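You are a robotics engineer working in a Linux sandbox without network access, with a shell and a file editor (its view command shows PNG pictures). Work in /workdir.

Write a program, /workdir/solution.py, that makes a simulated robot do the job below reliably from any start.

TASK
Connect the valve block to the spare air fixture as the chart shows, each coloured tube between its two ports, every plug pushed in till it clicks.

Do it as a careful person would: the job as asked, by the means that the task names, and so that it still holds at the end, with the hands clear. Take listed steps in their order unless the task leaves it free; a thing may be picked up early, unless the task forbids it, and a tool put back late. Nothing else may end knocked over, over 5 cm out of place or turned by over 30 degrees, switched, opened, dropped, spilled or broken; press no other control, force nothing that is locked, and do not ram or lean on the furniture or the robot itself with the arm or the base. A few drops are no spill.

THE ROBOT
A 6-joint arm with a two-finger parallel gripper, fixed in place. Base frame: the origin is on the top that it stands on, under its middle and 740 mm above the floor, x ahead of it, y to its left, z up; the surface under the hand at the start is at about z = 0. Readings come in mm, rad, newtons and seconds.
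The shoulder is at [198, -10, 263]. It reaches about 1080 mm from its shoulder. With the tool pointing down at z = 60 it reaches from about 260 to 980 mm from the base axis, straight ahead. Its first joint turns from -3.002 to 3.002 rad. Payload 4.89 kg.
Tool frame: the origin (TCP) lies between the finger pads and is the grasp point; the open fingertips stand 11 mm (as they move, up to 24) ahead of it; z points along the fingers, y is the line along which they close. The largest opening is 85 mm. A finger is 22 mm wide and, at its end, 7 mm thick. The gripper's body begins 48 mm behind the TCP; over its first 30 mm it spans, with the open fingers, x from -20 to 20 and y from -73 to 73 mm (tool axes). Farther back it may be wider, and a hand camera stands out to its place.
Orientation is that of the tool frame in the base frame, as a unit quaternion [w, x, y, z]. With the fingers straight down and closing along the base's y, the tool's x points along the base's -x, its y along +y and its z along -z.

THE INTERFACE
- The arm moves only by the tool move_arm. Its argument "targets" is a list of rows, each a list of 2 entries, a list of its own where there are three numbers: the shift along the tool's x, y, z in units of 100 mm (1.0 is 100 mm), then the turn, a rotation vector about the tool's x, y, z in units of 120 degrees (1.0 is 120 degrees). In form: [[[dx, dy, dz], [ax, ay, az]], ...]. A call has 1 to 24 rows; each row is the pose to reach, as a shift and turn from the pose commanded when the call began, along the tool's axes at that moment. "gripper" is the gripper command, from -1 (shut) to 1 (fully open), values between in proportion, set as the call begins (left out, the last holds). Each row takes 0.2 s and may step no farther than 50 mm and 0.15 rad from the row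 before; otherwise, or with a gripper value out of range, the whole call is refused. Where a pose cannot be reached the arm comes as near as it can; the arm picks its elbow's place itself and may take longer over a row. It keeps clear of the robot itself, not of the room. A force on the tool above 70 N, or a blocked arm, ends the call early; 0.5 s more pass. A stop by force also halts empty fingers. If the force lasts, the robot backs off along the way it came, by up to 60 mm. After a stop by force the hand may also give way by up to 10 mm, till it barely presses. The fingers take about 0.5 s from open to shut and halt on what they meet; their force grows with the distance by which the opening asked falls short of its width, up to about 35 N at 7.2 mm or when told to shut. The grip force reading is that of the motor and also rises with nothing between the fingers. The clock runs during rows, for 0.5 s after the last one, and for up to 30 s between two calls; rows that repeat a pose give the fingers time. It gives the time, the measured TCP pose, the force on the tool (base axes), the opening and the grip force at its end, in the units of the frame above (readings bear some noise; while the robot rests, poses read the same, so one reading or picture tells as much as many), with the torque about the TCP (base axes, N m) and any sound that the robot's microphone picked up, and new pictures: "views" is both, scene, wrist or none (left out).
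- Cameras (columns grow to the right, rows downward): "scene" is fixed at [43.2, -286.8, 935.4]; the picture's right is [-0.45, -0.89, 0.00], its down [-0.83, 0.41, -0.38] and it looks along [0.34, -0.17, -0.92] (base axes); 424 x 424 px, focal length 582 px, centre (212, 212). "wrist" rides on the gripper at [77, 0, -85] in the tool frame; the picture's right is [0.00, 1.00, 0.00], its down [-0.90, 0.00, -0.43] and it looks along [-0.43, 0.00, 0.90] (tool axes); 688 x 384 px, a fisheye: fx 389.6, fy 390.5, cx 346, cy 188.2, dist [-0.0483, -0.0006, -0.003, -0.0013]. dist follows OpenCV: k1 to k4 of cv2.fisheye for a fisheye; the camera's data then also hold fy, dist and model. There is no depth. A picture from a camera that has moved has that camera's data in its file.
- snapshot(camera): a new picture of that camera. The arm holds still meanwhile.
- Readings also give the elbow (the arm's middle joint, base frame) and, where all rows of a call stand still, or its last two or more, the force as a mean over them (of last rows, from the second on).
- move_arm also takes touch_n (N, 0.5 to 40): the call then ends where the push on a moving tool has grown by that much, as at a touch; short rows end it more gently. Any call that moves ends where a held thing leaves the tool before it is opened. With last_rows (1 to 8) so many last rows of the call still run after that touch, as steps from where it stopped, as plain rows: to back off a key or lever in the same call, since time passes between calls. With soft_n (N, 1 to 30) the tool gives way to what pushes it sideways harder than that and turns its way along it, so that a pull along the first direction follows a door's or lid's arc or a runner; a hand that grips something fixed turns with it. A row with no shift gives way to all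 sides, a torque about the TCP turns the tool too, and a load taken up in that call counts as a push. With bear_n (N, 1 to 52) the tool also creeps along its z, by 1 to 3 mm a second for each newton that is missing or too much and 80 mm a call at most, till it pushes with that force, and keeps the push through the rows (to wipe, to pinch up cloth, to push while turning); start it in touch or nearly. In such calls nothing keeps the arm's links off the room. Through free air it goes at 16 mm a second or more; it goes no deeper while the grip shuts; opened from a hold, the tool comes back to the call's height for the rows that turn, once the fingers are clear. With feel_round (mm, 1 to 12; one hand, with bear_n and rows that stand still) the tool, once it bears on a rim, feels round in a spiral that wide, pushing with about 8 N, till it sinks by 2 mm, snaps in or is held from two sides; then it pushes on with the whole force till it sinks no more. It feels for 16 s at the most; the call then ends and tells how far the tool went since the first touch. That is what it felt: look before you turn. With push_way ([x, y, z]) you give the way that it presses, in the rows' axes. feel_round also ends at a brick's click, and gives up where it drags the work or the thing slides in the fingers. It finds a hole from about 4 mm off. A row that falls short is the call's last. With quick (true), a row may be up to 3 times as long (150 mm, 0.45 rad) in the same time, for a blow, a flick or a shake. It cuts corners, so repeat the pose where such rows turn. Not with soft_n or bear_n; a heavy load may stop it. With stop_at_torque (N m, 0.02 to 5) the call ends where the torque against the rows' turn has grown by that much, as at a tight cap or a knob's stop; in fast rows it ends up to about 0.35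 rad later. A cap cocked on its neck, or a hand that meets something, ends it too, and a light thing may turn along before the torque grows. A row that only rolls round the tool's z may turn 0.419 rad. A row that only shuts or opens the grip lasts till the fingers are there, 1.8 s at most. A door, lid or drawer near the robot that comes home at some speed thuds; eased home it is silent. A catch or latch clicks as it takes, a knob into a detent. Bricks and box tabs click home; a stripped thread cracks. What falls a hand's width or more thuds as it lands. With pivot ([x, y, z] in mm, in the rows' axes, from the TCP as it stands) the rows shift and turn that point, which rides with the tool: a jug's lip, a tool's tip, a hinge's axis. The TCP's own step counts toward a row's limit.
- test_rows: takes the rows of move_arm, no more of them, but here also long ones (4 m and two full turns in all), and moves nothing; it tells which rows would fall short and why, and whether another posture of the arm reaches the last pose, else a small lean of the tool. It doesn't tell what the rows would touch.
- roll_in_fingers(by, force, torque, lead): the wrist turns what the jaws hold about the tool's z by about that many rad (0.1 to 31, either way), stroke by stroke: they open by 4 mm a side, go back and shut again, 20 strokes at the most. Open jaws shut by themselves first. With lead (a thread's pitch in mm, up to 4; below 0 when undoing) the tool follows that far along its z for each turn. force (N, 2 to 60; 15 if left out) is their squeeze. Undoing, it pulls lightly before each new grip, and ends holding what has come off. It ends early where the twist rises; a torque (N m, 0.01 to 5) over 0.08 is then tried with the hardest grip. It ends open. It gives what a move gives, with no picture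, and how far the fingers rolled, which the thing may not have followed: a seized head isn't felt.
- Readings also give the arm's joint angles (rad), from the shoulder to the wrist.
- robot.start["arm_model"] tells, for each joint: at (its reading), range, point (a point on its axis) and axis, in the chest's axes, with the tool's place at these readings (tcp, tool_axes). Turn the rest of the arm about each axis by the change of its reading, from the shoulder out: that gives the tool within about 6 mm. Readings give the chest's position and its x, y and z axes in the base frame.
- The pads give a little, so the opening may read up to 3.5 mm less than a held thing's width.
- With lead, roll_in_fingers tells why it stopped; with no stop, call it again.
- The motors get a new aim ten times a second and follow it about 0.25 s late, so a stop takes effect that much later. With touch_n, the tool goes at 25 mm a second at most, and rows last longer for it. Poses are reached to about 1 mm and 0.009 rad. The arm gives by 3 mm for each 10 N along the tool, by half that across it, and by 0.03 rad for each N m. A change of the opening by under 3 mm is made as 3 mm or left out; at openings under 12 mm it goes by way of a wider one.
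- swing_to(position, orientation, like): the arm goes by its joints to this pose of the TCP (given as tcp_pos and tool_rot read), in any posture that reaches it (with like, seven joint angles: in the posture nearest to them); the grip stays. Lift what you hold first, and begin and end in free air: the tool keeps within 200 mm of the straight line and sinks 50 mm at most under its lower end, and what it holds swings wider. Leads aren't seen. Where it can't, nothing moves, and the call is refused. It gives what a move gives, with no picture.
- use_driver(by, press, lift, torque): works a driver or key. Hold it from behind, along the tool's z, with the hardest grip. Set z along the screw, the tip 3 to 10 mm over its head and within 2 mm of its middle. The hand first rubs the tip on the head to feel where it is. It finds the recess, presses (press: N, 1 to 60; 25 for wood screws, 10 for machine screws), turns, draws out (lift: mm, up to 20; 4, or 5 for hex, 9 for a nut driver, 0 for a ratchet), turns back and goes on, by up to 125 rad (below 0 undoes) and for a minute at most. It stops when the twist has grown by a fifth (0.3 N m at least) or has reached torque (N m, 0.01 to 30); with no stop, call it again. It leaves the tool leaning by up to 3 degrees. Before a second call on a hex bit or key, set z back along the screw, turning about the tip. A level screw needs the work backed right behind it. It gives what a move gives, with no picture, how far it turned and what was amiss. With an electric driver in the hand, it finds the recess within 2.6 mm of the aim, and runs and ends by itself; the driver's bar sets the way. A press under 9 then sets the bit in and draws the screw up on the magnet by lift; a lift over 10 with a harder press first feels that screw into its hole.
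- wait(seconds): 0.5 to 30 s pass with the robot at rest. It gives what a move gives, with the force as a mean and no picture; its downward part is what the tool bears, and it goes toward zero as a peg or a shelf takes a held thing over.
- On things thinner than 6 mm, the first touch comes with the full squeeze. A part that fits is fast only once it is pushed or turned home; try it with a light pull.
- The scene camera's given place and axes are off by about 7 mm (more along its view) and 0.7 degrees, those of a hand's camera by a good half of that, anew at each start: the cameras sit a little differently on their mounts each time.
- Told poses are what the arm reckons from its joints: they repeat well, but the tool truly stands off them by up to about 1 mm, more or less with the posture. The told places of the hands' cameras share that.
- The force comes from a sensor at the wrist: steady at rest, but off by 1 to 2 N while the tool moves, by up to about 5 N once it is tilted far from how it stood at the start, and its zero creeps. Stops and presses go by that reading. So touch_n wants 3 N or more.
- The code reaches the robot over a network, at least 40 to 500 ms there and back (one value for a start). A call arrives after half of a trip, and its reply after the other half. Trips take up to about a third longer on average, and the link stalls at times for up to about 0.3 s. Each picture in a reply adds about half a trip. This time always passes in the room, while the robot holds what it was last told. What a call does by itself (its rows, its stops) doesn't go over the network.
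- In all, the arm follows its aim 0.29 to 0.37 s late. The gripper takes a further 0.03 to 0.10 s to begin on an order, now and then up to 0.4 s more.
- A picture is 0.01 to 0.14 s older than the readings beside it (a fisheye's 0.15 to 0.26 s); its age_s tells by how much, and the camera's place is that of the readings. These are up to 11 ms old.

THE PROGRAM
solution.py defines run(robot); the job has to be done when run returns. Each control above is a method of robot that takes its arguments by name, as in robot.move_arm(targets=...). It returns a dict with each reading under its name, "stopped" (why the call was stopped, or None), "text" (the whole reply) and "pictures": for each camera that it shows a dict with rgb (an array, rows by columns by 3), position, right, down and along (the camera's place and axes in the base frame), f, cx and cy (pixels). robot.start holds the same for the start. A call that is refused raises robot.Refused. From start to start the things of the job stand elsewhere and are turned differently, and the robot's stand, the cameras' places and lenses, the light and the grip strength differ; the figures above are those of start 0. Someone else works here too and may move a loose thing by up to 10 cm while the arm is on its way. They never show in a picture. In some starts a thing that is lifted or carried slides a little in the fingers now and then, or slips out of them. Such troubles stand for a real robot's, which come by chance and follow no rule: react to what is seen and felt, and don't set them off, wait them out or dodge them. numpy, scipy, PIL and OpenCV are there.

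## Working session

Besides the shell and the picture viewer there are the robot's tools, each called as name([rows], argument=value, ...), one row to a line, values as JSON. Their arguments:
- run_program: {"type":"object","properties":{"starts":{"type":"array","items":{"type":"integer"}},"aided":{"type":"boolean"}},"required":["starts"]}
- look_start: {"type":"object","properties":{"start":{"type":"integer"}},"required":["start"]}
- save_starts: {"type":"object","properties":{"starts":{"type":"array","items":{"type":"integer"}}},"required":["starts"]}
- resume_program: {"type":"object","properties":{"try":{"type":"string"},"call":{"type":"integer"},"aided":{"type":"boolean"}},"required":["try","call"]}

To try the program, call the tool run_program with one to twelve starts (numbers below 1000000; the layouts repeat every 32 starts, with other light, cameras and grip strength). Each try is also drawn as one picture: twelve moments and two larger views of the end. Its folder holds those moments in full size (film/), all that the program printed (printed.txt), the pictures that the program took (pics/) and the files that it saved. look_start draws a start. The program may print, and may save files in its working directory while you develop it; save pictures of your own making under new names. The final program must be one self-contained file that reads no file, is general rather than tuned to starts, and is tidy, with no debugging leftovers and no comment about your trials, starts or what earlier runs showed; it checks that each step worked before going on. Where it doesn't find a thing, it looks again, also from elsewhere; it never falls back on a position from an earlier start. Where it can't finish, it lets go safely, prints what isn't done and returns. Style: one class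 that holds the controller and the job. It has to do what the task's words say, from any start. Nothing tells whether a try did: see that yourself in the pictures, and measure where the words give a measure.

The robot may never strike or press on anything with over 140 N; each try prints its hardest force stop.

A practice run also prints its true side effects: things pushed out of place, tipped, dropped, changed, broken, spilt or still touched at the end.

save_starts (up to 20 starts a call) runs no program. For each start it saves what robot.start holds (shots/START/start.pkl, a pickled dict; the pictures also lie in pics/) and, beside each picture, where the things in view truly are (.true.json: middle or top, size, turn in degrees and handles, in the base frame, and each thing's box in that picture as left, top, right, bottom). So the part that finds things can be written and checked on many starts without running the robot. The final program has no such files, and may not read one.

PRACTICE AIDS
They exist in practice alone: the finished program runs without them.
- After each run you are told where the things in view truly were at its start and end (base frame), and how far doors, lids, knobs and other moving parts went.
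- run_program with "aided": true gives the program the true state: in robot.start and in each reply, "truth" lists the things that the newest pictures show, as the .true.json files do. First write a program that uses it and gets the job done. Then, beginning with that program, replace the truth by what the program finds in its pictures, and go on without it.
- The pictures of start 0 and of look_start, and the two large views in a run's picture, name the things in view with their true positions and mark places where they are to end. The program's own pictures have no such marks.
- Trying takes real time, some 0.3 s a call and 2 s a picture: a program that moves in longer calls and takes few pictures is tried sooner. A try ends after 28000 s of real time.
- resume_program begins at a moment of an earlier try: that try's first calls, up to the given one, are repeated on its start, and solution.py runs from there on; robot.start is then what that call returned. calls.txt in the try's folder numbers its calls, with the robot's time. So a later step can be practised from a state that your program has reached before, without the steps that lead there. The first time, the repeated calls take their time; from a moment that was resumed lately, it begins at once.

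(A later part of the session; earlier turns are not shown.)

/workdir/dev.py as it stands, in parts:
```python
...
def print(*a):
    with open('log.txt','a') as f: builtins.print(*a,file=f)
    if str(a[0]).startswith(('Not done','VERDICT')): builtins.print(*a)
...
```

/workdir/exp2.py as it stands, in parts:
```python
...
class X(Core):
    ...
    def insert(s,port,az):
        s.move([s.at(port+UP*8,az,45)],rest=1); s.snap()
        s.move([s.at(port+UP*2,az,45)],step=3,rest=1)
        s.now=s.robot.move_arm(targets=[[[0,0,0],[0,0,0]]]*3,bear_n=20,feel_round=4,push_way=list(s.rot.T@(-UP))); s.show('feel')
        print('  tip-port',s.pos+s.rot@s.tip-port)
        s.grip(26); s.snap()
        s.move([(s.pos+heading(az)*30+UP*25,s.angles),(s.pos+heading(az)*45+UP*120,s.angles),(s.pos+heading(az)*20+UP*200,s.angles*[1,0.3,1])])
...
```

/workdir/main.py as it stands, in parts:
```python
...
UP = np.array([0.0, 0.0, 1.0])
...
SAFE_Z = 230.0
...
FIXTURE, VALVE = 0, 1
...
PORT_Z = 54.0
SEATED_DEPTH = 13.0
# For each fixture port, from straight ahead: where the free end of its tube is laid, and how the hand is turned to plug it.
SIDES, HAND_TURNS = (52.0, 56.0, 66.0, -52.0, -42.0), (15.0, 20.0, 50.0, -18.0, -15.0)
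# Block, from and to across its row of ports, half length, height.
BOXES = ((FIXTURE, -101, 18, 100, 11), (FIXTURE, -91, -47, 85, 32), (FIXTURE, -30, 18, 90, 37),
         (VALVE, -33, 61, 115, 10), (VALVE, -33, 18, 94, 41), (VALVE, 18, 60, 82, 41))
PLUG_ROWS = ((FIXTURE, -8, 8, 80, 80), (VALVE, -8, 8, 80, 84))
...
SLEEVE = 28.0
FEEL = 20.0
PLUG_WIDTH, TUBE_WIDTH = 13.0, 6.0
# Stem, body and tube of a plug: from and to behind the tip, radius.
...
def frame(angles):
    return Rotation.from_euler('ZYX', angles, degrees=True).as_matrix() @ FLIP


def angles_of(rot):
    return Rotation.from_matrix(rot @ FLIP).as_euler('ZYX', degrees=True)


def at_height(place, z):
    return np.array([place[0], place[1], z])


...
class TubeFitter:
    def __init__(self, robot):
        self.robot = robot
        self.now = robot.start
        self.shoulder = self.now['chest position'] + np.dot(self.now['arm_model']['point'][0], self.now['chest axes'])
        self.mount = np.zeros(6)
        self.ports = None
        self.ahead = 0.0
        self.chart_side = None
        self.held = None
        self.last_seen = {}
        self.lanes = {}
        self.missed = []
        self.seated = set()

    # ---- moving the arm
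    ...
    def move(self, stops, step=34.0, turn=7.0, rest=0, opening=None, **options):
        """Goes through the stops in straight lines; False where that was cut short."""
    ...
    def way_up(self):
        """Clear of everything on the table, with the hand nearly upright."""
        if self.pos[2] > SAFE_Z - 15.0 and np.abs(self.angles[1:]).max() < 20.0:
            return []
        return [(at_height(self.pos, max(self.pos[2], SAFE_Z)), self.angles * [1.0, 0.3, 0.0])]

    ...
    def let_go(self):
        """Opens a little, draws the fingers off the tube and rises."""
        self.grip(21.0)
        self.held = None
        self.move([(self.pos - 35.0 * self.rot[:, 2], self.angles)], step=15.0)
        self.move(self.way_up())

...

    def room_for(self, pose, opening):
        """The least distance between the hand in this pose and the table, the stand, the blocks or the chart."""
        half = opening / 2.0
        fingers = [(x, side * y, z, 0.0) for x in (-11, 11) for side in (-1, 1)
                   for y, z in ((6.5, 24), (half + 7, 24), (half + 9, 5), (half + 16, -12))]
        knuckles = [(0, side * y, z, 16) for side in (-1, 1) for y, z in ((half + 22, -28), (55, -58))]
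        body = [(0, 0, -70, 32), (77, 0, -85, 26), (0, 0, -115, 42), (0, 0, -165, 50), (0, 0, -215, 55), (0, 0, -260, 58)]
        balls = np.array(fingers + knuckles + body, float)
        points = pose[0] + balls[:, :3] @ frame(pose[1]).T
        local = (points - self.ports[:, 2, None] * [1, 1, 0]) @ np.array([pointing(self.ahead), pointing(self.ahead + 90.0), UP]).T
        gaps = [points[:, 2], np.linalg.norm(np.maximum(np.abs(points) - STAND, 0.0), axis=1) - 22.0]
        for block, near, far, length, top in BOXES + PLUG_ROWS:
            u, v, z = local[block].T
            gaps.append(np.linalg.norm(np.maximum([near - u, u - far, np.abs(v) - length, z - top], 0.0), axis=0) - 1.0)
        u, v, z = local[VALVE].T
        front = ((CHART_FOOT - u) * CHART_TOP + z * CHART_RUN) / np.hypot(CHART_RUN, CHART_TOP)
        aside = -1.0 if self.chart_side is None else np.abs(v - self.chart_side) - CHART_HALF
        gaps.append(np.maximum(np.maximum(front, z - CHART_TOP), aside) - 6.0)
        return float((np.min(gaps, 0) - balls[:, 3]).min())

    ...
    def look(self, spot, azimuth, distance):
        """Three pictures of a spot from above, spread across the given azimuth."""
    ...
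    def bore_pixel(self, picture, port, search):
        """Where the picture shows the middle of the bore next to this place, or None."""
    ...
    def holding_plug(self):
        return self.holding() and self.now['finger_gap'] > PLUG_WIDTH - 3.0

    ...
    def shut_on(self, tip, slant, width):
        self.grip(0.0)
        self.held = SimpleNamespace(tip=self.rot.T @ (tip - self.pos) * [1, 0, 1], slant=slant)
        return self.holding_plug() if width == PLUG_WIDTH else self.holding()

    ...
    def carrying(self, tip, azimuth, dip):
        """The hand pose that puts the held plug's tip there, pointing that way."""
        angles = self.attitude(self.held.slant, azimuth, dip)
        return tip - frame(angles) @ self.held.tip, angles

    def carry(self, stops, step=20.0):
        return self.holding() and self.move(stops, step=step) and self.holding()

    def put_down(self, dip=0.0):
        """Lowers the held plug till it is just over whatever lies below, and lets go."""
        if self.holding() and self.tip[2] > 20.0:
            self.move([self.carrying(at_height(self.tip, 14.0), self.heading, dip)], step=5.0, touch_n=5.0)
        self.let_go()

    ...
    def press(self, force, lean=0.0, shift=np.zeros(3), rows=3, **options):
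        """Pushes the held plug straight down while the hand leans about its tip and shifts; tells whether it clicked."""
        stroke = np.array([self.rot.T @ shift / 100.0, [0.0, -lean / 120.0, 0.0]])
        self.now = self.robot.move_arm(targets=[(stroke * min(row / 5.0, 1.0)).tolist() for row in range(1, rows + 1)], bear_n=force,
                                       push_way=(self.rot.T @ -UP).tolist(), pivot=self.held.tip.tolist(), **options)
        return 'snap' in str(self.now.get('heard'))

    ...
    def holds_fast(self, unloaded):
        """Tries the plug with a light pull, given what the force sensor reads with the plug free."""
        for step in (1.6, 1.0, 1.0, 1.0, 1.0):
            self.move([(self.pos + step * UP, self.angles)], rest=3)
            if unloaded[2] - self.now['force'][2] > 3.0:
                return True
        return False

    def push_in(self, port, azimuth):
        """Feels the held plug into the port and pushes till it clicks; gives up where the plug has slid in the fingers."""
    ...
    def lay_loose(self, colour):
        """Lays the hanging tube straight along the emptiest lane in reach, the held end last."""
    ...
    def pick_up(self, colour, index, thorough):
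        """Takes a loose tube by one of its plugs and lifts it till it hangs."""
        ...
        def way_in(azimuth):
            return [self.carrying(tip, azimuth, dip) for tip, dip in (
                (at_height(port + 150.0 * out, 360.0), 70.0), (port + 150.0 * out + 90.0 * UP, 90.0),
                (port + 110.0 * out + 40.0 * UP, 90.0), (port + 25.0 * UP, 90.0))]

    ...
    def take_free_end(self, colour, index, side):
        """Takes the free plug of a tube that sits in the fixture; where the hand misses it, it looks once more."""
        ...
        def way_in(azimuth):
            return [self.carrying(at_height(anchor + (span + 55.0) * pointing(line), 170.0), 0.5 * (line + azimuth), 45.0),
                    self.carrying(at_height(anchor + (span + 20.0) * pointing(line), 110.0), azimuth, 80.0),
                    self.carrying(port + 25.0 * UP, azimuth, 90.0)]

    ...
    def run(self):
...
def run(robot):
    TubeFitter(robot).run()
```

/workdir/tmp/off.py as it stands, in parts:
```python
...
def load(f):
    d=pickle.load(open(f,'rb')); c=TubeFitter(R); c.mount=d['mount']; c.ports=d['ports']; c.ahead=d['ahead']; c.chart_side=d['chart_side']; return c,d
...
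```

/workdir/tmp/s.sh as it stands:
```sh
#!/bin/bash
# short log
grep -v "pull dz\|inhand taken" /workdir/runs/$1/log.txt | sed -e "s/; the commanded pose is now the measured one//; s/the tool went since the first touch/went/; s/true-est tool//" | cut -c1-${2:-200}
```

```bash
cd /workdir; sed -n 700,1000p main.py; cat dev.py; cat tmp/res.py tmp/e9.py; cat tmp/variants
```

```text
        routes = [[self.carrying(tip + 40.0 * UP, azimuth, 0.0), self.carrying(tip + 120.0 * UP + 0.3 * run * back, azimuth, 0.3 * upright),
                   self.carrying(at_height(tip + run * back, 360.0), azimuth, 0.8 * upright)] for run in (120.0, 40.0, -40.0)]
        return self.carry(next(filter(self.reachable, routes), routes[0]), step=25.0)

    # ---- plugging in

    def facing_port(self, port, azimuths, way_in):
        """The first of the hand's azimuths at which it can come in, push and draw back."""
        for azimuth in azimuths:
            place, angles = self.carrying(port - 15.0 * UP, azimuth, 90.0)
            back = place - 35.0 * frame(angles)[:, 2]
            if self.reachable(way_in(azimuth) + [(place, angles + [0.0, 5.0, 0.0]), (back, angles + [0.0, 5.0, 0.0])]):
                return azimuth
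        return None

    def allow_for_turn(self, turn):
        """Reckons with the held plug having turned about its sleeve, the tip towards the camera."""
        self.held.tip += SLEEVE * (pointing(0.0, self.held.slant + turn - 90.0) - pointing(0.0, self.held.slant - 90.0))
        self.held.slant += turn

    def press(self, force, lean=0.0, shift=np.zeros(3), rows=3, **options):
        """Pushes the held plug straight down while the hand leans about its tip and shifts; tells whether it clicked."""
        stroke = np.array([self.rot.T @ shift / 100.0, [0.0, -lean / 120.0, 0.0]])
        self.now = self.robot.move_arm(targets=[(stroke * min(row / 5.0, 1.0)).tolist() for row in range(1, rows + 1)], bear_n=force,
                                       push_way=(self.rot.T @ -UP).tolist(), pivot=self.held.tip.tolist(), **options)
        return 'snap' in str(self.now.get('heard'))

    def rock(self, port, unloaded):
        """Pushes on while leaning the hand to and fro and easing it sideways, which frees a plug that is cocked in its bore."""
        for force, lean in ((19.0, 3.5), (19.0, 3.5), (21.0, -3.5), (23.0, -6.0), (28.0, 4.0), (34.0, 3.0)):
            if not self.holding_plug() or self.tip[2] < port[2] - SEATED_DEPTH - 2.0:
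                break
            if self.press(force, lean, np.clip((self.now['force'] - unloaded) * [0.15, 0.15, 0.0], -1.5, 1.5), rows=7):
                return True
        return False

    def holds_fast(self, unloaded):
        """Tries the plug with a light pull, given what the force sensor reads with the plug free."""
        for step in (1.6, 1.0, 1.0, 1.0, 1.0):
            self.move([(self.pos + step * UP, self.angles)], rest=3)
            if unloaded[2] - self.now['force'][2] > 3.0:
                return True
        return False

    def push_in(self, port, azimuth):
        """Feels the held plug into the port and pushes till it clicks; gives up where the plug has slid in the fingers."""
        back = pointing(azimuth)
        aim, spiral = port - back, 4.0
        for _ in range(4):
            if not self.holding_plug() or not self.move([self.carrying(aim + 10.0 * UP, azimuth, 90.0)], step=5.0, rest=2, touch_n=6.0):
                return False
            unloaded = np.array(self.now['force'])
            self.move([self.carrying(aim + 1.5 * UP, azimuth, 90.0)], step=3.0, rest=1, touch_n=5.0)
            if self.tip[2] > port[2] + 6.0:
                return False
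            clicked = self.press(FEEL, feel_round=spiral)
            went = np.array(self.now.get('the tool went since the first touch', np.zeros(3)), float)
            slid, sank, depth = np.linalg.norm(went[:2]), -went[2], port[2] - self.tip[2]
            beside = sank > 12.0 and slid > 2.0
            if not clicked and depth > 4.0 and not beside:
                clicked = self.rock(port, unloaded)
            if clicked and (not self.holding_plug() or self.holds_fast(unloaded)):
                return True
            if depth - sank > 11.0:
                return False
            if beside:
                # The tip has dropped off the collar's rim, so the bore lies a collar's radius back.
                error = went * [1, 1, 0] * (max(7.5 / slid, 1.0) - 1.0)
                turn = np.clip(np.degrees(error @ back / SLEEVE), 0.0, 5.0)
                self.allow_for_turn(turn)
                aim = aim - error + SLEEVE * np.radians(turn) * back
            elif depth <= 4.0:
                spiral = 7.0
            self.move([(self.pos + max(port[2] + 10.0 - self.tip[2], 5.0) * UP, self.angles)], step=3.0)
        return False

    def unplug(self, block, index):
        """Takes a seated plug by its sleeve, draws it out and lifts it till its tube hangs."""
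        port, angles = self.ports[block, index], np.array([self.ahead + 180.0 * (block == FIXTURE), 38.0, 0.0])
        place = port + 19.0 * UP - frame(angles) @ [-5.0, 0.0, 15.0]
        outside = place - 45.0 * frame(angles)[:, 2]
        self.seated.discard((block, index))
        if (self.move(self.way_up() + [(at_height(outside, SAFE_Z), angles), (outside, angles)], opening=22.0)
                and self.move([(place, angles)], step=4.0, rest=2, touch_n=10.0)):
            if (self.shut_on(port - SEATED_DEPTH * UP, angles[1], PLUG_WIDTH) and self.carry([(place + 25.0 * UP, angles)], step=3.0)
                    and self.carry([self.carrying(at_height(port, 380.0), angles[0], 75.0)])):
                return True
        self.let_go()
        return False

    def lay_loose(self, colour):
        """Lays the hanging tube straight along the emptiest lane in reach, the held end last."""
        if self.holding() and self.carry([(at_height(self.pos, 430.0), self.angles * [1.0, 0.2, 0.0])]):
            azimuth, upright = self.ahead + np.copysign(180.0, self.held.slant), 90.0 - abs(self.held.slant)
            stops = ((280.0, 400.0, upright), (280.0, 330.0, 0.8 * upright), (140.0, 150.0, 0.0), (0.0, 35.0, 0.0), (0.0, 14.0, 0.0))
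            for lane, end in product(self.lanes[colour], (-150.0, -110.0)):
                route = [self.carrying(self.beside(FIXTURE, end + run, lane, z), azimuth, dip) for run, z, dip in stops]
                if not self.too_far(route[-1]) and all(self.room_for(pose, 21.0) > 1.0 for pose in route) and self.reachable(route):
                    self.carry(route[:-1])
                    self.last_seen[colour] = self.beside(FIXTURE, end + 160.0, lane, 0.0)
                    break
        self.put_down()

    def lay_tied(self, anchor, azimuth):
        """Draws the held end of a half-connected tube out to the side and sets it down there."""
        if self.holding():
            stops = ((235.0, 170.0, 0.0), (262.0, 80.0, 5.0), (248.0, 45.0, 15.0))
            self.carry(self.swing(anchor, azimuth)
                       + [self.carrying(at_height(anchor + radius * pointing(azimuth), z), azimuth, dip) for radius, z, dip in stops])
        self.put_down(dip=20.0)

    def swing(self, anchor, azimuth):
        """The way up and round the tube's plugged end, over the tubes that are connected."""
        start = nearest_turn(bearing(self.tip - anchor), self.ahead)
        stops = [(0.0, 205.0, 170.0, 20.0)] + [(part, 175.0, 250.0, 0.0) for part in np.linspace(0.0, 1.0, 5)]
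        return [(self.pos + 60.0 * UP, self.angles)] + [
            self.carrying(at_height(anchor + radius * pointing(start + part * (azimuth - start)), z), self.heading + part * (azimuth - self.heading), dip)
            for part, radius, z, dip in stops]

    def find_loose(self, colour, index, top):
        """Looks for a loose tube on both sides of the blocks: (its plugs, pictures)."""
        side = 1.0 if index <= 2 else -1.0
        spots = [self.beside(FIXTURE, 30.0, along * side, 0.0) for along in (210.0, -210.0, 0.0, 380.0, -400.0)]
        for spot in ([self.last_seen[colour]] if colour in self.last_seen else []) + spots:
            pictures = self.look(spot, self.ahead + 90.0, 480.0)
            plugs = self.find_plugs(pictures, colour, spot, 330.0, top)[:2]
            if plugs:
                self.last_seen[colour] = at_height(np.mean([plug[:3] - 150.0 * pointing(plug[3]) for plug in plugs], 0), 0.0)
                return plugs, pictures
        return [], []

    def move_aside(self, colour, plugs, pictures):
        """Takes a loose tube in any way that fits, by a plug or behind it, and lays it where there is most room."""
        other_side = -np.sign((plugs[0][:3] - self.ports[FIXTURE, 2]) @ pointing(self.ahead + 90.0))
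        views = self.look(self.beside(FIXTURE, 30.0, 210.0 * other_side, 0.0), self.ahead + 90.0, 480.0)
        self.lanes[colour] = self.free_lanes(pictures + views, colour)
        for plug, close in filter(None, (self.measure(colour, plug) for plug in plugs)):
            grasps = [self.plan_grasp(plug, close, (60.0, 75.0, 90.0, 110.0, 130.0, -60.0, -90.0, -120.0))]
            grasps += [self.plan_grasp(spot, close, (90.0, -90.0), width=TUBE_WIDTH) for spot in self.trace(close, colour, plug)]
            grasp = min(filter(None, grasps), key=lambda grasp: grasp.cost, default=None)
            if grasp and grasp.clutter < 12.0 and self.take(colour, grasp):
                self.raise_tube()
                self.lay_loose(colour)
                return

    def pick_up(self, colour, index, thorough):
        """Takes a loose tube by one of its plugs and lifts it till it hangs."""
        plugs, pictures = self.find_loose(colour, index, 62.0 if thorough else 14.0)
        if not plugs:
            return False
        self.lanes[colour] = self.free_lanes(pictures, colour)
        grasps = [grasp for grasp in (self.plan_grasp(plug, pictures, (45.0, 52.0)) for plug in plugs) if grasp]
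        for rough in sorted(grasps, key=lambda rough: rough.cost):
            found = self.measure(colour, rough.plug)
            if not found:
                return False
            grasp = self.plan_grasp(*found, (45.0, 52.0))
            if grasp and grasp.clutter < 4.0:
                break
        else:
            self.move_aside(colour, plugs, pictures)
            return False
        if not self.take(colour, grasp):
            return False
        if self.raise_tube():
            return True
        self.put_down()
        return False

    def plug_first_end(self, colour, index, side):
        """Plugs the hanging tube into the fixture, coming in from the side so that its other end is left lying there."""
        port, out = self.ports[FIXTURE, index], pointing(side)
        self.allow_for_turn(2.0)

        def way_in(azimuth):
            return [self.carrying(tip, azimuth, dip) for tip, dip in (
                (at_height(port + 150.0 * out, 360.0), 70.0), (port + 150.0 * out + 90.0 * UP, 90.0),
                (port + 110.0 * out + 40.0 * UP, 90.0), (port + 25.0 * UP, 90.0))]

        room = 20.0 if self.seated & {(FIXTURE, index - 1), (FIXTURE, index + 1)} else 90.0
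        turns = np.clip(HAND_TURNS[index], -room, room) + np.array([0.0, 8.0, -8.0, 16.0, -16.0, 24.0, -24.0, 32.0])
        azimuth = self.facing_port(port, self.ahead + 180.0 + turns, way_in)
        if azimuth is not None and self.carry(way_in(azimuth)) and self.push_in(port, azimuth):
            self.seated.add((FIXTURE, index))
            self.let_go()
        else:
            self.lay_loose(colour)

    def find_tied(self, colour, index, side):
        """Looks round the fixture port for the free end of the tube in it: (plug, pictures) or None."""
        anchor = self.ports[FIXTURE, index]
        for azimuth in (side, self.ahead):
            spot = at_height(anchor + 200.0 * pointing(0.8 * azimuth + 0.2 * self.ahead), 20.0)
            pictures = self.look(spot, azimuth, 315.0)
            for plug in self.find_plugs(pictures, colour, spot, 150.0, 130.0):
                offset = plug[:3] - anchor
                if 90.0 < np.linalg.norm(offset[:2]) < 280.0 and pointing(*plug[3:]) @ pointing(bearing(offset)) > -0.3:
                    close = np.linalg.norm(plug[:3] - spot) < 80.0 and abs(nearest_turn(plug[3] - azimuth, 0.0)) < 40.0
                    found = (plug, pictures) if close else self.measure(colour, plug)
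                    if found and self.likeness(found[1], colour, found[0]) > 0.4:
                        return found
        return None

    def take_free_end(self, colour, index, side):
        """Takes the free plug of a tube that sits in the fixture; where the hand misses it, it looks once more."""
        for _ in range(2):
            found = self.find_tied(colour, index, side)
            grasp = found and self.plan_grasp(*found, (35.0, 28.0), tied=True)
            if not grasp or grasp.clutter > 12.0:
                break
            if self.take(colour, grasp):
                return True
        return False

    def plug_second_end(self, index, valve_index, side):
        """Arches the held end of a tube that sits in the fixture over into the valve block."""
        anchor, port = self.ports[FIXTURE, index], self.ports[VALVE, valve_index]
        line, span = nearest_turn(bearing(port - anchor), self.ahead), np.linalg.norm((port - anchor)[:2])

        def way_in(azimuth):
            return [self.carrying(at_height(anchor + (span + 55.0) * pointing(line), 170.0), 0.5 * (line + azimuth), 45.0),
                    self.carrying(at_height(anchor + (span + 20.0) * pointing(line), 110.0), azimuth, 80.0),
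                    self.carrying(port + 25.0 * UP, azimuth, 90.0)]

        if self.carry(self.swing(anchor, line)):
            turn = np.clip(line - self.ahead, -15.0, 15.0)
            azimuth = self.facing_port(port, [self.ahead + turn, self.ahead, self.ahead - turn], way_in)
            if azimuth is not None and self.carry(way_in(azimuth)) and self.push_in(port, azimuth):
                self.seated.add((VALVE, valve_index))
                self.let_go()
                return
        self.lay_tied(anchor, side - 0.1 * (side - self.ahead))

    # ---- the job

    def connect(self, colour, index, valve_index):
        """Works on one tube till both its plugs are seated. A free end that can't be taken is laid afresh, farther round."""
        first, second = (FIXTURE, index), (VALVE, valve_index)
        sides = cycle(self.ahead + SIDES[index] + np.sign(SIDES[index]) * np.array([0.0, 11.0, 22.0]))
        side = next(sides)
        for attempt in range(10):
            if first not in self.seated:
                if self.unplug(*second) if second in self.seated else self.pick_up(colour, index, thorough=attempt > 0):
                    self.plug_first_end(colour, index, side)
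            elif second in self.seated:
                return
            elif self.take_free_end(colour, index, side):
                self.plug_second_end(index, valve_index, side)
            elif self.unplug(*first):
                side = next(sides)
                self.plug_first_end(colour, index, side)

    def inspect(self):
        """Looks down on the blocks and strikes off each port whose bore shows, since no plug can be in it."""
        pictures = self.look(self.ports.mean((0, 1)), self.ahead + 90.0, 330.0)
        self.seated -= {port for port in self.seated if any(self.bore_pixel(picture, self.ports[port], 2.0) is not None for picture in pictures)}

    def run(self):
        if not self.survey():
            print('Not done: the valve block and the fixture were not found.')
            return
        chart = self.read_chart()
        if chart is None:
            print('Not done: the chart could not be read.')
            return
        # From the middle outwards, so that no free end has to be laid across a finished tube.
        left = order = sorted(chart, key=lambda colour: (2, 1, 0, 3, 4).index(chart[colour][0]))
        for _ in range(3):
            for colour in left:
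                self.connect(colour, *chart[colour])
            self.inspect()
            left = [colour for colour in order if not self.seated.issuperset(enumerate(chart[colour]))]
            if not left:
                break
        self.move(self.way_up(), opening=85.0)
        for colour in left:
            print(f'Not done: the {colour} tube does not join {chart[colour][1] + 1} and {"ABCDE"[chart[colour][0]]}.')


def run(robot):
    TubeFitter(robot).run()


# ---------------------------------------------------------------- development wrapper
import pickle, time, traceback
np.set_printoptions(precision=1, suppress=True, linewidth=200)
import builtins
def print(*a):
    with open('log.txt','a') as f: builtins.print(*a,file=f)
    if str(a[0]).startswith(('Not done','VERDICT')): builtins.print(*a)
def brief(o):
    return [l[:110] for l in o['text'].split('\n') if l and not l.startswith(('time','tcp_pos','tool_rot','force:','wrist_t','finger','joint','elbow','chest','mean f','truth'))]
class Spy:
    def __init__(s, r): s.r=r; s.start=r.start; s.Refused=r.Refused; s.n=0; s.truth=None
    def move_arm(s, **k):
        o=s.r.move_arm(**k); s.n+=1
        if o['stopped'] or 'out of reach' in o['text'] or o.get('heard') or 'bear_n' in k:
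            print('   ! call',s.n,'t',o['time'],'pos',np.array(o['tcp_pos']),'F',o['force'],'gap',o['finger_gap'],[l for l in brief(o) if 'it sank and bears' not in l])
        return o
    def snapshot(s, **k):
        o=s.r.snapshot(**k); s.n+=1; s.truth=o.get('truth'); return o
    def test_rows(s, **k):
        s.n+=1; o=s.r.test_rows(**k); s.last=o['text']; return o
    def wait(s, **k):
        s.n+=1; return s.r.wait(**k)
class Dev(TubeFitter):
    k=0
    def snap(s):
        p=super().snap(); p['truth']=s.robot.truth; p['n']=s.robot.n; return p
    def save(s,tag,**d):
        s.k+=1
        if 'pictures' in d: d['pictures']=[{k:v for k,v in p.items() if k!='maps'} for p in d['pictures']]
        pickle.dump(dict(d,mount=s.mount,ports=s.ports,ahead=s.ahead,chart_side=s.chart_side),open(f'{s.k:03d}_{tag}.pkl','wb'))
    def true(s,pictures,colour,near):
        T=[t for p in pictures[::-1] for t in (p.get('truth') or []) if t['name']==colour+' plug']
        return min(T,key=lambda t:np.linalg.norm(t['centre']-near)) if T else None
    def err(s,pictures,colour,plug):
        c=plug[:3]+8*pointing(*plug[3:]); t=s.true(pictures,colour,c)
        if t is None: return ''
        return 'err %s dip %.0f'%(c-t['centre'],abs(plug[4])-abs(90-t.get('tilt',0)))
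    def survey(s):
        r=super().survey(); print('survey',r,s.mount,None if s.ports is None else s.ports[:,2].tolist(),round(s.ahead,1)); return r
    def chart_in(s,p):
        r=super().chart_in(p); s.save('chart',pictures=[p]); print('chart',r,s.chart_side); return r
    def find_plugs(s,pictures,colour,centre,half,top):
        r=super().find_plugs(pictures,colour,centre,half,top)
        s.save('find',pictures=pictures,colour=colour,centre=centre,half=half,top=top)
        print('  find',s.k,colour,half,'n',s.robot.n,'|'.join(' %.2f %s %s '%(s.likeness(pictures,colour,p),p.round(0),s.err(pictures,colour,p)) for p in r)); return r
    def take(s,colour,g):
        r=super().take(colour,g); s.colour=colour
        print('  take',r,'n',s.robot.n,'slant',g.slant,'kind',g.kind,'depth',g.depth,'open',g.opening,'w',g.width,'clut %.1f'%g.clutter,'gap',s.now['finger_gap'],s.held.tip if r else '')
        return r
    def inhand(s,tag):
        p=s.snap(); sl=np.radians(s.held.slant); way=s.rot@np.array([np.sin(sl),0,np.cos(sl)]); c=s.tip-20*way
        s.save('hand',pictures=[p],colour=s.colour,held=vars(s.held),tag_=tag)
        t=s.true([p],s.colour,c)
        if t: print('    inhand',tag,'n',s.robot.n,'true-est tool',s.rot.T@(t['centre']-c),'tilt',t.get('tilt',0),'est %.0f'%np.degrees(np.arccos(-way[2])))
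    def push_in(s,port,az):
        s.inhand('over')
        r=super().push_in(port,az); print('  push',r,'n',s.robot.n,'az',round(az),'tip-port',s.tip-port,'ang',s.angles); return r
    def holds_fast(s,u):
        f=s.now['force'][2]; z=s.pos[2]; r=super().holds_fast(u); print('    pull dz %.1f'%(s.pos[2]-z),u[2],f,s.now['force'][2],r); return r
    def unplug(s,*a):
        print('  UNPLUG',a); r=super().unplug(*a); print('  unplugged',r); return r
    def inspect(s):
        b=set(s.seated); super().inspect(); print('inspect n',s.robot.n,'t',s.now['time'],'struck',b-s.seated)
    def look(s,*a):
        r=super().look(*a); s.pics=r
        if len(r)<3: print('  LOOK got',len(r),a)
        return r
    def plan_grasp(s,plug,*a,**k):
        r=super().plan_grasp(plug,*a,**k)
        if r is None or r.clutter>=4: print('    plan',plug.round(0),r and round(r.clutter,1))
        return r
    def still_there(s,*a):
        r=super().still_there(*a)
        if not r: print('  NOT THERE',s.robot.n,[t['centre'] for t in s.robot.truth or [] if t['name']==a[0]+' plug'])
        return r
    def pick_up(s,c,i,thorough):
        print('== first',c,'n',s.robot.n,'t',s.now['time']); return super().pick_up(c,i,thorough)
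    def take_free_end(s,c,*a):
        print('== second',c,'n',s.robot.n,'t',s.now['time']); s.colour=c; return super().take_free_end(c,*a)
    def move_aside(s,*a):
        print('  ASIDE',a[0]); return super().move_aside(*a)
    def facing_port(s,port,azs,w):
        r=super().facing_port(port,azs,w)
        if r!=azs[0]: print('  FACING',r,s.robot.last[:200])
        return r
    def lay_tied(s,*a):
        print('  LAY TIED'); return super().lay_tied(*a)
    def lay_loose(s,*a):
        print('  LAY LOOSE',s.lanes[a[0]][:5]); r=super().lay_loose(*a); print('  laid',s.last_seen.get(a[0]),'n',s.robot.n); return r
def verdict(c):
    T=set(); c.save('end',pictures=c.pics)
    for az in (90,200):
        p=c.snap_from(view_of(c.ports.mean((0,1)),c.ahead+az,-12.,450.))
        T|={(t['name'][:-5],)+tuple(t['centre']) for t in (p or {}).get('truth') or [] if 'plug' in t['name']}
    want={'red':(1,0),'blue':(3,1),'yellow':(0,2),'black':(4,3),'white':(2,4)}
    bad=[(k,b) for k,v in want.items() for b in (0,1) if not any(t[0]==k and np.linalg.norm(np.array(t[1:])-c.ports[b,v[b]]-[0,0,6.2])<2.2 for t in T)]
    print('VERDICT','ok' if not bad else bad)
def run(robot):
    c=Dev(Spy(robot)); c.run(); verdict(c)

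def make(robot,f,cls=None):
    d=pickle.load(open(f,'rb')); cls=cls or Dev
    c=cls.__new__(cls); c.robot=Spy(robot); c.now=robot.start; c.shoulder=np.array([60,0,263.]); c.last_seen={}; c.lanes={k:list(np.r_[-230.0:-320.0:-20.0]) for k in COLOURS}; c.missed=[]; c.seated=set()
    c.mount=d['mount']; c.ports=d['ports']; c.ahead=d['ahead']; c.chart_side=d['chart_side']; c.held=SimpleNamespace(**d["held"]) if 'held' in d else None; c.colour=d.get('colour')
    return c
def where(s,tag,colour,index,side=True):
    a=s.ports[0,index]
    p=s.snap_from(view_of(s.ports.mean((0,1))+[30,40,0],s.ahead+90,-12.,400.))
    q=s.snap_from(view_of(a+[80,80,40],s.ahead+140,40.,380.)) if side else None
    T={tuple(t['centre']):t for r in (p,q) if r for t in r['truth'] if t['name']==colour+' plug' and np.linalg.norm(t['centre']-a)>30}.values()
    print('WHERE',tag,'n',s.robot.n,[(t['centre'],t.get('tilt'),'az %.0f r %.0f'%(bearing(t['centre']-a),np.linalg.norm((t['centre']-a)[:2]))) for t in T])
    cv2.imwrite(f'w_{s.robot.n:03d}_{tag}.png',np.hstack([r['rgb'][:,100:600,::-1] for r in (p,q) if r]))
def to_hover(c,index,vi,azimuth):
    anchor,port=c.ports[0,index],c.ports[1,vi]
    line, span = nearest_turn(bearing(port - anchor), c.ahead), np.linalg.norm((port - anchor)[:2])
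    c.carry(c.swing(anchor,line)+[c.carrying(at_height(anchor + (span + 55.0) * pointing(line), 170.0), 0.5 * (line + azimuth), 45.0),
                    c.carrying(at_height(anchor + (span + 20.0) * pointing(line), 110.0), azimuth, 80.0),
                    c.carrying(port + 25.0 * UP, azimuth, 90.0),c.carrying(port + 5.0 * UP, azimuth, 90.0)])
    c.robot.wait(seconds=10)
def regrasp(c,colour,index):
    f=c.find_tied(colour,index,False); g=f and c.plan_grasp(*f,(35.,28.),tied=True)
    return bool(g and c.take(colour,g))

import glob
class X(Dev):
    def press(s,force,lean=0.,*a,**k):
        r=super().press(force,lean,*a,**k); p=s.snap(); t=s.true([p],s.colour,s.tip); B=np.array([s.back,np.cross(UP,s.back),UP])
        builtins.print(' press',force,lean,'tip',B@(s.tip-s.port),'lean %.1f'%s.angles[1],'true',t and (B@(t['centre']-s.port),t.get('tilt')),'F',B@s.now['force'],s.now['finger_gap'],s.now.get('heard'),B@s.now.get('the tool went since the first touch',np.zeros(3)))
        return r
def run(robot):
    global FEEL
    k=int(open('/workdir/tmp/k').read()); open('/workdir/tmp/k','w').write(str(k+1))
    name,n,FEEL=eval(open('/workdir/tmp/variants').read())[k]
    f=[f for f in sorted(glob.glob(f'/workdir/runs/{name}/*_hand.pkl')) if pickle.load(open(f,'rb'))['pictures'][0]['n']==n][0]
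    c=make(robot,f,X); az=round(c.angles[0]); c.back=pointing(az)
    c.port=min(c.ports.reshape(-1,3),key=lambda p:np.linalg.norm(p-c.tip))
    c.allow_for_turn(2.0 if c.held.slant>40 else 3.0)
    builtins.print(name,n,FEEL,TubeFitter.push_in(c,c.port,az),c.now['force'])
[('042_start11',45,20.),('042_start14',103,20.),('042_start18',120,20.),('042_start19',45,20.)]
```

```bash
cd /workdir; ls runs | tail -20; for d in runs/046_*; do echo $d; cat $d/printed.txt | cut -c1-260; cat $d/log.txt | cut -c1-260; done; grep -h "pull dz" runs/042_*/log.txt | head -100
```

```text
034_start5
035_start5
036_start5
037_start5
038_start5
039_start5
040_start5
041_start5
042_start11
042_start12
042_start13
042_start14
042_start16
042_start17
042_start18
042_start19
043_start11
044_start14
045_start18
046_start19
runs/046_start19
 press 20.0 0.0 tip [ -2.   -0.6 -12.7] lean 54.9 true (array([-1.5, -0.1,  6.6]), 1) F [-0.4 -0.1  0.7] 14.0 snap [ -0.3  -0.5 -12.7]
042_start19 45 20.0 True [-0.2, 0.3, -4.2]
   ! call 3 t 94.4 pos [ 266.  -560.4   74.6] F [0.2, 0.4, 0.7] gap 14.0 ['the tool went since the first touch: [-0.2, 0.5, -12.7]', 'heard: snap']
    pull dz 0.1 -0.6 0.7 -4.2 True
    pull dz 0.6 -0.7 14.3 -11.0 True
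    pull dz 0.1 0.4 2.4 -6.2 True
    pull dz 0.2 -0.6 0.5 -8.2 True
    pull dz 0.2 0.0 2.0 -6.7 True
    pull dz 0.2 -1.6 -0.3 -9.2 True
    pull dz 0.4 0.0 18.6 -7.4 True
    pull dz 0.2 -1.7 -0.1 -8.5 True
    pull dz 0.1 -0.1 1.3 -7.2 True
    pull dz 0.6 -1.1 19.7 -10.6 True
    pull dz 0.4 -0.4 14.3 -8.5 True
    pull dz 0.1 0.2 1.0 -7.7 True
    pull dz 0.1 -1.9 -1.2 -8.8 True
    pull dz 0.1 1.0 2.3 -6.6 True
    pull dz 0.1 -1.5 -0.8 -8.5 True
    pull dz 0.2 1.5 2.1 -6.5 True
    pull dz 0.0 -2.2 -5.2 -11.3 True
    pull dz 0.7 2.3 23.8 -5.1 True
    pull dz 0.6 -2.2 18.8 -12.4 True
    pull dz 0.2 1.1 2.9 -5.6 True
    pull dz 0.3 -1.8 19.3 -8.8 True
    pull dz 0.2 2.4 2.9 -5.9 True
    pull dz 0.2 0.4 2.3 -6.6 True
    pull dz 0.2 1.4 2.4 -6.9 True
    pull dz 0.4 -0.2 18.6 -7.8 True
    pull dz 0.2 1.7 3.0 -6.1 True
    pull dz 0.2 1.4 21.6 -4.8 True
    pull dz 0.2 0.9 2.0 -6.5 True
    pull dz 0.2 0.1 1.0 -6.9 True
    pull dz 0.2 0.7 2.0 -6.6 True
    pull dz 0.2 0.1 1.1 -6.8 True
    pull dz 0.2 -1.6 -1.6 -9.9 True
    pull dz 0.2 -0.5 0.0 -6.9 True
    pull dz 0.9 -2.4 33.1 -11.1 True
    pull dz 0.3 0.2 21.3 -5.7 True
    pull dz 0.3 -2.0 -1.6 -10.2 True
    pull dz 0.2 -0.7 0.0 -8.0 True
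    pull dz 0.1 -1.8 -1.5 -9.5 True
    pull dz 0.1 -0.5 -0.2 -7.6 True
    pull dz 0.1 -1.9 -1.4 -9.3 True
    pull dz 0.4 -0.6 19.2 -5.2 True
    pull dz 0.2 -1.5 -1.3 -9.6 True
    pull dz 0.1 1.1 1.1 -7.1 True
    pull dz 0.2 -1.7 -0.9 -9.5 True
    pull dz 0.1 0.4 1.3 -6.8 True
    pull dz 0.1 -1.7 -0.5 -9.2 True
    pull dz 0.2 0.2 2.7 -5.6 True
    pull dz 0.1 -1.7 -0.2 -8.4 True
    pull dz 0.3 0.6 20.1 -3.5 True
    pull dz 0.2 -1.4 -1.4 -9.2 True
    pull dz 0.3 0.2 21.9 -3.9 True
    pull dz 0.2 4.4 4.8 -4.1 True
    pull dz 0.2 1.5 2.9 -5.6 True
    pull dz 0.2 3.0 3.4 -5.6 True
    pull dz 0.2 0.8 0.7 -7.0 True
    pull dz 0.2 2.0 4.4 -4.9 True
    pull dz 0.1 0.8 3.6 -4.9 True
    pull dz 0.1 0.7 2.8 -6.2 True
    pull dz 0.2 0.1 0.6 -7.3 True
    pull dz 0.2 1.7 2.9 -5.5 True
    pull dz 0.2 0.8 2.1 -6.1 True
    pull dz 0.1 -2.2 -1.4 -10.7 True
    pull dz 0.1 0.5 1.8 -6.1 True
    pull dz 0.0 -1.3 6.4 6.4 False
    pull dz 0.2 -0.7 -0.8 -9.4 True
    pull dz 0.2 0.1 1.7 -6.5 True
    pull dz 0.2 0.0 1.2 -6.9 True
    pull dz 0.4 1.7 20.0 -5.2 True
    pull dz 0.1 -0.1 1.0 -7.5 True
    pull dz 0.8 1.3 20.0 -8.4 True
    pull dz 0.5 -2.1 19.4 -9.9 True
    pull dz 0.1 1.4 2.9 -5.3 True
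    pull dz 1.7 -0.4 25.7 -10.7 True
    pull dz 2.0 0.4 19.1 -9.2 True
    pull dz 0.9 -0.4 9.4 -10.0 True
    pull dz 0.4 0.5 18.6 -6.0 True
    pull dz 0.4 -0.9 19.4 -6.9 True
    pull dz 0.1 1.1 11.3 -8.3 True
    pull dz 0.1 -1.1 0.5 -7.5 True
    pull dz 0.4 0.5 18.7 -8.7 True
    pull dz 0.2 -0.7 0.1 -8.0 True
    pull dz 0.2 0.6 1.2 -6.1 True
```

```bash
cd /workdir; cp main.py tmp/main_v4b.py; python3 - <<'EOF'
s=open('main.py').read()
def rep(a,b,n=1):
    global s
    assert s.count(a)==n,(a,s.count(a))
    s=s.replace(a,b)
rep("FEEL = 20.0\n","")
rep("SEATED_DEPTH = 13.0\n","SEATED_DEPTH = 13.0\n# The push that seats a plug and the pull that tries it, in N, and the arm's stiffness in N per mm.\nPUSH, PULL, STIFFNESS = 20.0, 4.5, 3.6\n")
rep("self.press(FEEL, feel_round","self.press(PUSH, feel_round")
rep("        self.seated = set()\n","        self.pushed_at = set()\n        self.seated = set()\n")
rep("def room_for(self, pose, opening):","def room_for(self, pose, opening, boxes=BOXES + PLUG_ROWS):")
rep("for block, near, far, length, top in BOXES + PLUG_ROWS:","for block, near, far, length, top in boxes:")
rep('''    def rock(self, port, unloaded):''','''    def lean_allowed(self, lean):
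        """This further lean of the hand, or none where that would bring it against something."""
        return lean if lean < 0.0 or self.room_for((self.pos, self.angles + [0.0, lean, 0.0]), PLUG_WIDTH, BOXES) > 0.0 else 0.0

    def rock(self, port, unloaded):''')
rep("if self.press(force, lean, np.clip(","if self.press(force, self.lean_allowed(lean), np.clip(")
rep('''        """Tries the plug with a light pull, given what the force sensor reads with the plug free."""
        for step in (1.6, 1.0, 1.0, 1.0, 1.0):
            self.move([(self.pos + step * UP, self.angles)], rest=3)
            if unloaded[2] - self.now['force'][2] > 3.0:
                return True
        return False
''','''        """Eases off and tries the plug with a light pull, given what the force sensor reads with the plug free."""
        for _ in range(4):
            missing = self.now['force'][2] - unloaded[2] + PULL
            self.move([(self.pos + min(missing / STIFFNESS, 5.0) * UP, self.angles)], step=2.0, rest=3)
            if not self.holding_plug() or unloaded[2] - self.now['force'][2] > 0.6 * PULL:
                return True
        return False
''')
rep("if clicked and (not self.holding_plug() or self.holds_fast(unloaded)):","if clicked and (not self.holding_plug() or self.holds_fast(unloaded)):")
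rep("            if not self.holding_plug() or unloaded[2] - self.now['force'][2] > 0.6 * PULL:","            if unloaded[2] - self.now['force'][2] > 0.6 * PULL:")
rep("turn = np.clip(np.degrees(error @ back / SLEEVE), 0.0, 5.0)","turn = self.lean_allowed(np.clip(np.degrees(error @ back / SLEEVE), 0.0, 5.0))")
a=s.index("    def unplug(self, block, index):"); b=s.index("    def lay_loose(self, colour):")
s=s[:a]+'''    def seat(self, socket, azimuth):
        """Pushes the held plug home in this (block, index) and lets go of it."""
        self.pushed_at.add(socket)
        if not self.push_in(self.ports[socket], azimuth):
            return False
        self.seated.add(socket)
        self.let_go()
        return True

    def open_bores(self, sockets):
        """Looks down on the blocks for those of the ports whose bore shows, so that no plug can be in them."""
        pictures = self.look(self.ports.mean((0, 1)), self.ahead + 90.0, 330.0)
        return {socket for socket in sockets if any(self.bore_pixel(picture, self.ports[socket], 2.0) is not None for picture in pictures)}

    def may_hold_plug(self, socket):
        return socket in self.seated or (socket in self.pushed_at and not self.open_bores([socket]))

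    def draw_out(self, socket):
        """Takes the plug that stands in a port by its sleeve and draws it out; False where there is none."""
        if not self.may_hold_plug(socket):
            return False
        tip, angles = self.ports[socket] - 11.0 * UP, np.array([self.ahead + 180.0 * (socket[0] == FIXTURE), 38.0, 0.0])
        place = tip + 32.0 * UP - frame(angles) @ [-5.0, 0.0, 15.0]
        outside = place - 45.0 * frame(angles)[:, 2]
        self.seated.discard(socket)
        if (self.move(self.way_up() + [(at_height(outside, SAFE_Z), angles), (outside, angles)], opening=22.0)
                and self.move([(place, angles)], step=4.0, rest=2, touch_n=10.0)
                and self.shut_on(tip, angles[1], PLUG_WIDTH) and self.carry([(place + 25.0 * UP, angles)], step=3.0)):
            return True
        self.let_go()
        return False

    def unplug(self, socket):
        """Draws a plug out and lifts it till its tube hangs."""
        if not self.draw_out(socket):
            return False
        if self.carry([self.carrying(at_height(self.tip, 380.0), self.heading, 75.0)]):
            return True
        self.put_down()
        return False

'''+s[b:]
rep('''        if azimuth is not None and self.carry(way_in(azimuth)) and self.push_in(port, azimuth):
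            self.seated.add((FIXTURE, index))
            self.let_go()
        else:
            self.lay_loose(colour)
''','''        if azimuth is None or not self.carry(way_in(azimuth)) or not self.seat((FIXTURE, index), azimuth):
            self.lay_loose(colour)
''')
rep('''            if azimuth is not None and self.carry(way_in(azimuth)) and self.push_in(port, azimuth):
                self.seated.add((VALVE, valve_index))
                self.let_go()
                return
''','''            if azimuth is not None and self.carry(way_in(azimuth)) and self.seat((VALVE, valve_index), azimuth):
                return
''')
rep('''                if self.unplug(*second) if second in self.seated else self.pick_up(colour, index, thorough=attempt > 0):
''','''                if self.unplug(second) or self.unplug(first) or self.pick_up(colour, index, thorough=attempt > 0):
''')
rep("elif self.take_free_end(colour, index, side):","elif self.draw_out(second) or self.take_free_end(colour, index, side):")
rep("elif self.unplug(*first):","elif self.unplug(first):")
a=s.index("    def inspect(self):"); b=s.index("    def run(self):")
s=s[:a]+s[b:]
rep("            self.inspect()\n","            self.seated -= self.open_bores(self.seated)\n")
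open('main.py','w').write(s)
d=open('dev.py').read()
d=d.replace('''    def unplug(s,*a):
        print('  UNPLUG',a); r=super().unplug(*a); print('  unplugged',r); return r
    def inspect(s):
        b=set(s.seated); super().inspect(); print('inspect n',s.robot.n,'t',s.now['time'],'struck',b-s.seated)
''','''    def may_hold_plug(s,a):
        r=super().may_hold_plug(a)
        if r: print('  UNPLUG',a,'n',s.robot.n)
        return r
    def open_bores(s,q):
        r=super().open_bores(q); print('inspect n',s.robot.n,'t',s.now['time'],len(q),'struck',r); return r
    def lean_allowed(s,l):
        r=super().lean_allowed(l)
        if r!=l: print('  LEAN refused',l,s.angles)
        return r
''')
open('dev.py','w').write(d)
r=open('tmp/res.py').read().replace("c.seated=set()","c.seated=set(); c.pushed_at=set()"); open('tmp/res.py','w').write(r)
e=open('tmp/e9.py').read().replace("global FEEL","global PUSH").replace("FEEL","PUSH"); open('tmp/e9.py','w').write(e)
EOF
cat > tmp/t20.py <<'EOF'
import sys,glob,pickle; sys.path.insert(0,'/workdir')
from main import *
np.set_printoptions(precision=0,suppress=True,linewidth=200)
for d in sorted(glob.glob('runs/042_*')):
    for f in sorted(glob.glob(d+'/*_hand.pkl'))[:10]:
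        q=pickle.load(open(f,'rb')); c=TubeFitter.__new__(TubeFitter); c.ports=q['ports']; c.ahead=q['ahead']; c.chart_side=q['chart_side']; c.held=SimpleNamespace(**q['held'])
        pos,rot,_=q['pictures'][0]['hand']; a=angles_of(rot); tip=pos+rot@c.held.tip
        k=np.linalg.norm(c.ports.reshape(-1,3)-tip,axis=1).argmin(); port=c.ports.reshape(-1,3)[k]
        p,a=c.carrying(port-13*UP,a[0],90.)
        if d.endswith('11') or d.endswith('19'): print(d[-7:],k,a,np.array([c.room_for((p,a+[0,l,0]),13.,BOXES) for l in (0,3.5,7,10,14,18)]))
EOF
python3 tmp/t20.py; cat tmp/u.sh
```

```text
start11 2 [-131.   52.    0.] [ 12.   6.  -1.  -6. -12. -16.]
start11 9 [-15.  35.   0.] [ 15.  16.  16.  12.  -5. -22.]
start11 1 [-160.   45.    0.] [14. 15. 16. 16. 13.  8.]
start11 5 [15. 35.  0.] [ 14.  15.  15.  15.  -2. -18.]
start11 0 [-165.   45.    0.] [15. 15. 16. 17. 16. 11.]
start11 7 [-15.  35.   0.] [ 14.  14.  14.  15.  -2. -18.]
start11 3 [162.  45.   0.] [14. 14. 15. 16. 14.  9.]
start11 3 [162.  45.   0.] [14. 15. 15. 16. 14.  9.]
start11 6 [15. 35.  0.] [ 13.  14.  14.  15.  -2. -18.]
start11 4 [166.  45.   0.] [14. 15. 15. 16. 16. 11.]
start19 2 [-130.   52.    0.] [ 12.   6.  -0.  -5. -11. -15.]
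start19 9 [-15.  35.   0.] [ 13.  14.  14.  15.  -2. -18.]
start19 1 [-160.   45.    0.] [14. 14. 15. 16. 13.  8.]
start19 5 [16. 35.  0.] [ 13.  13.  13.  14.  -2. -19.]
start19 0 [-165.   45.    0.] [14. 14. 15. 16. 16. 11.]
start19 7 [-15.  35.   0.] [ 13.  13.  14.  14.  -2. -18.]
start19 7 [-14.  35.   0.] [ 14.  14.  14.  15.  -2. -19.]
start19 3 [163.  45.   0.] [14. 15. 16. 16. 14.  9.]
start19 6 [16. 35.  0.] [ 13.  13.  14.  14.  -2. -19.]
start19 4 [165.  45.   0.] [14. 15. 16. 16. 16. 11.]
#!/bin/bash
# only the unusual lines of each log of a run
for d in /workdir/runs/$1_start*; do echo "#### $(basename $d)"; /workdir/tmp/s.sh $(basename $d) ${2:-150} | grep -v "went.*snap'\]" | grep -v "^== \|^  find\|take True\|push True\|inhand over\|^chart {\|^survey True\|^    plan"; done
```

```bash
cd /workdir; cat main.py dev.py tmp/res.py tmp/e9.py > solution.py; echo 0 > tmp/k; python3 -c "import ast;ast.parse(open('solution.py').read())"
```

```text
(no output)
```

resume_program(try="042_start11", call=45, aided=true)

```text
start 11: the program ran to its end; ended at 120 s after 8 calls; force stops 0; side effects: white tube a is still touched; picture: runs/047_start11/film.png
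truly, at the start (base frame, mm): red air tube middle [233.0, -292.0, 4.0]; red plug middle [377.0, -292.0, 6.0], turned -89.0 degrees; red plug middle [89.0, -297.0, 6.0], turned -89.0 degrees; blue air tube middle [226.0, -737.0, 4.0]; blue plug middle [363.0, -693.0, 6.0], turned -73.0 degrees; blue plug middle [88.0, -778.0, 6.0], turned -73.0 degrees; yellow air tube middle [337.0, -357.0, 4.0]; yellow plug middle [481.0, -355.0, 6.0], turned -88.0 degrees; yellow plug middle [193.0, -364.0, 6.0], turned -88.0 degrees; black air tube middle [369.0, -817.0, 4.0]; black plug middle [511.0, -807.0, 6.0], turned -98.0 degrees; black plug middle [231.0, -855.0, 6.0], turned -68.0 degrees; white air tube middle [257.0, -219.0, 4.0]; white plug middle [397.0, -184.0, 6.0], turned -75.0 degrees; white plug middle [118.0, -258.0, 6.0], turned -75.0 degrees; tube chart middle [615.0, -548.0, 133.0], turned -91.0 degrees
truly, at the end (base frame, mm): red air tube middle [233.0, -292.0, 4.0]; red plug middle [377.0, -292.0, 6.0], turned -89.0 degrees; red plug middle [89.0, -297.0, 6.0], turned -89.0 degrees; blue air tube middle [226.0, -737.0, 4.0]; blue plug middle [363.0, -693.0, 6.0], turned -73.0 degrees; blue plug middle [88.0, -778.0, 6.0], turned -73.0 degrees; yellow air tube middle [337.0, -358.0, 4.0]; yellow plug middle [481.0, -355.0, 6.0], turned -86.0 degrees; yellow plug middle [193.0, -364.0, 6.0], turned -88.0 degrees; black air tube middle [369.0, -817.0, 4.0]; black plug middle [511.0, -807.0, 6.0], turned -98.0 degrees; black plug middle [231.0, -855.0, 6.0], turned -68.0 degrees; white air tube middle [345.0, -469.0, 82.0]; white plug middle [280.0, -545.0, 59.0], turned 134.0 degrees; white plug middle [409.0, -366.0, 15.0], turned 148.0 degrees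; tube chart middle [615.0, -548.0, 133.0], turned -91.0 degrees
 press 20.0 0.0 tip [-1.9  0.6 -6.9] lean 54.9 true (array([-1.3,  0.5, 12.4]), 4) F [ 0.2 -1.6 -0.1] 13.9 None [-0.1  0.  -7.6]
 press 19.0 3.5 tip [ -2.1   0.3 -12.6] lean 58.5 true (array([0.1, 0.4, 6.4]), 1) F [-1.3 -3.  14.9] 13.9 snap [0. 0. 0.]
042_start11 45 20.0 True [-1.6, 0.4, -8.7]
```

resume_program(try="042_start14", call=103, aided=true)

```text
start 14: the program ran to its end; ended at 225 s after 8 calls; force stops 0; side effects: red tube a is still touched; picture: runs/048_start14/film.png
truly, at the start (base frame, mm): red air tube middle [250.0, -338.0, 4.0]; red plug middle [394.0, -340.0, 6.0], turned -90.0 degrees; red plug middle [106.0, -341.0, 6.0], turned -90.0 degrees; blue air tube middle [235.0, -752.0, 4.0]; blue plug middle [377.0, -735.0, 6.0], turned -92.0 degrees; blue plug middle [93.0, -775.0, 6.0], turned -83.0 degrees; yellow air tube middle [255.0, -408.0, 4.0]; yellow plug middle [398.0, -386.0, 6.0], turned -80.0 degrees; yellow plug middle [114.0, -434.0, 6.0], turned -80.0 degrees; black air tube middle [265.0, -771.0, 7.0]; black plug middle [400.0, -821.0, 6.0], turned -111.0 degrees; black plug middle [136.0, -708.0, 6.0], turned -119.0 degrees; white air tube middle [444.0, -279.0, 4.0]; white plug middle [588.0, -270.0, 6.0], turned -86.0 degrees; white plug middle [301.0, -291.0, 6.0], turned -86.0 degrees; tube chart middle [612.0, -578.0, 133.0], turned -90.0 degrees
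truly, at the end (base frame, mm): red air tube middle [371.0, -472.0, 73.0]; red plug middle [281.0, -509.0, 59.0], turned 102.0 degrees; red plug middle [445.0, -380.0, 10.0], turned 142.0 degrees; blue air tube middle [235.0, -752.0, 4.0]; blue plug middle [377.0, -735.0, 6.0], turned -92.0 degrees; blue plug middle [93.0, -775.0, 6.0], turned -83.0 degrees; yellow air tube middle [255.0, -408.0, 4.0]; yellow plug middle [114.0, -434.0, 6.0], turned -80.0 degrees; black air tube middle [265.0, -771.0, 7.0]; black plug middle [400.0, -821.0, 6.0], turned -111.0 degrees; black plug middle [136.0, -708.0, 6.0], turned -119.0 degrees; white air tube middle [337.0, -571.0, 133.0]; white plug middle [385.0, -617.0, 63.0], turned -135.0 degrees; white plug middle [280.0, -545.0, 59.0], turned -43.0 degrees; tube chart middle [612.0, -578.0, 133.0], turned -90.0 degrees
 press 20.0 0.0 tip [-3.6  0.6 -7.2] lean 47.8 true (array([-2.1,  0.2, 13.1]), 5) F [ 1.4  1.  -2. ] 14.0 None [-2.3  0.8 -7.6]
 press 19.0 3.5 tip [ -3.6   0.5 -13.9] lean 51.3 true (array([-0.3, -0.5,  6.1]), 2) F [-0.1 -2.7 12.9] 14.0 snap [0. 0. 0.]
042_start14 103 20.0 True [-2.7, -1.7, -10.2]
```

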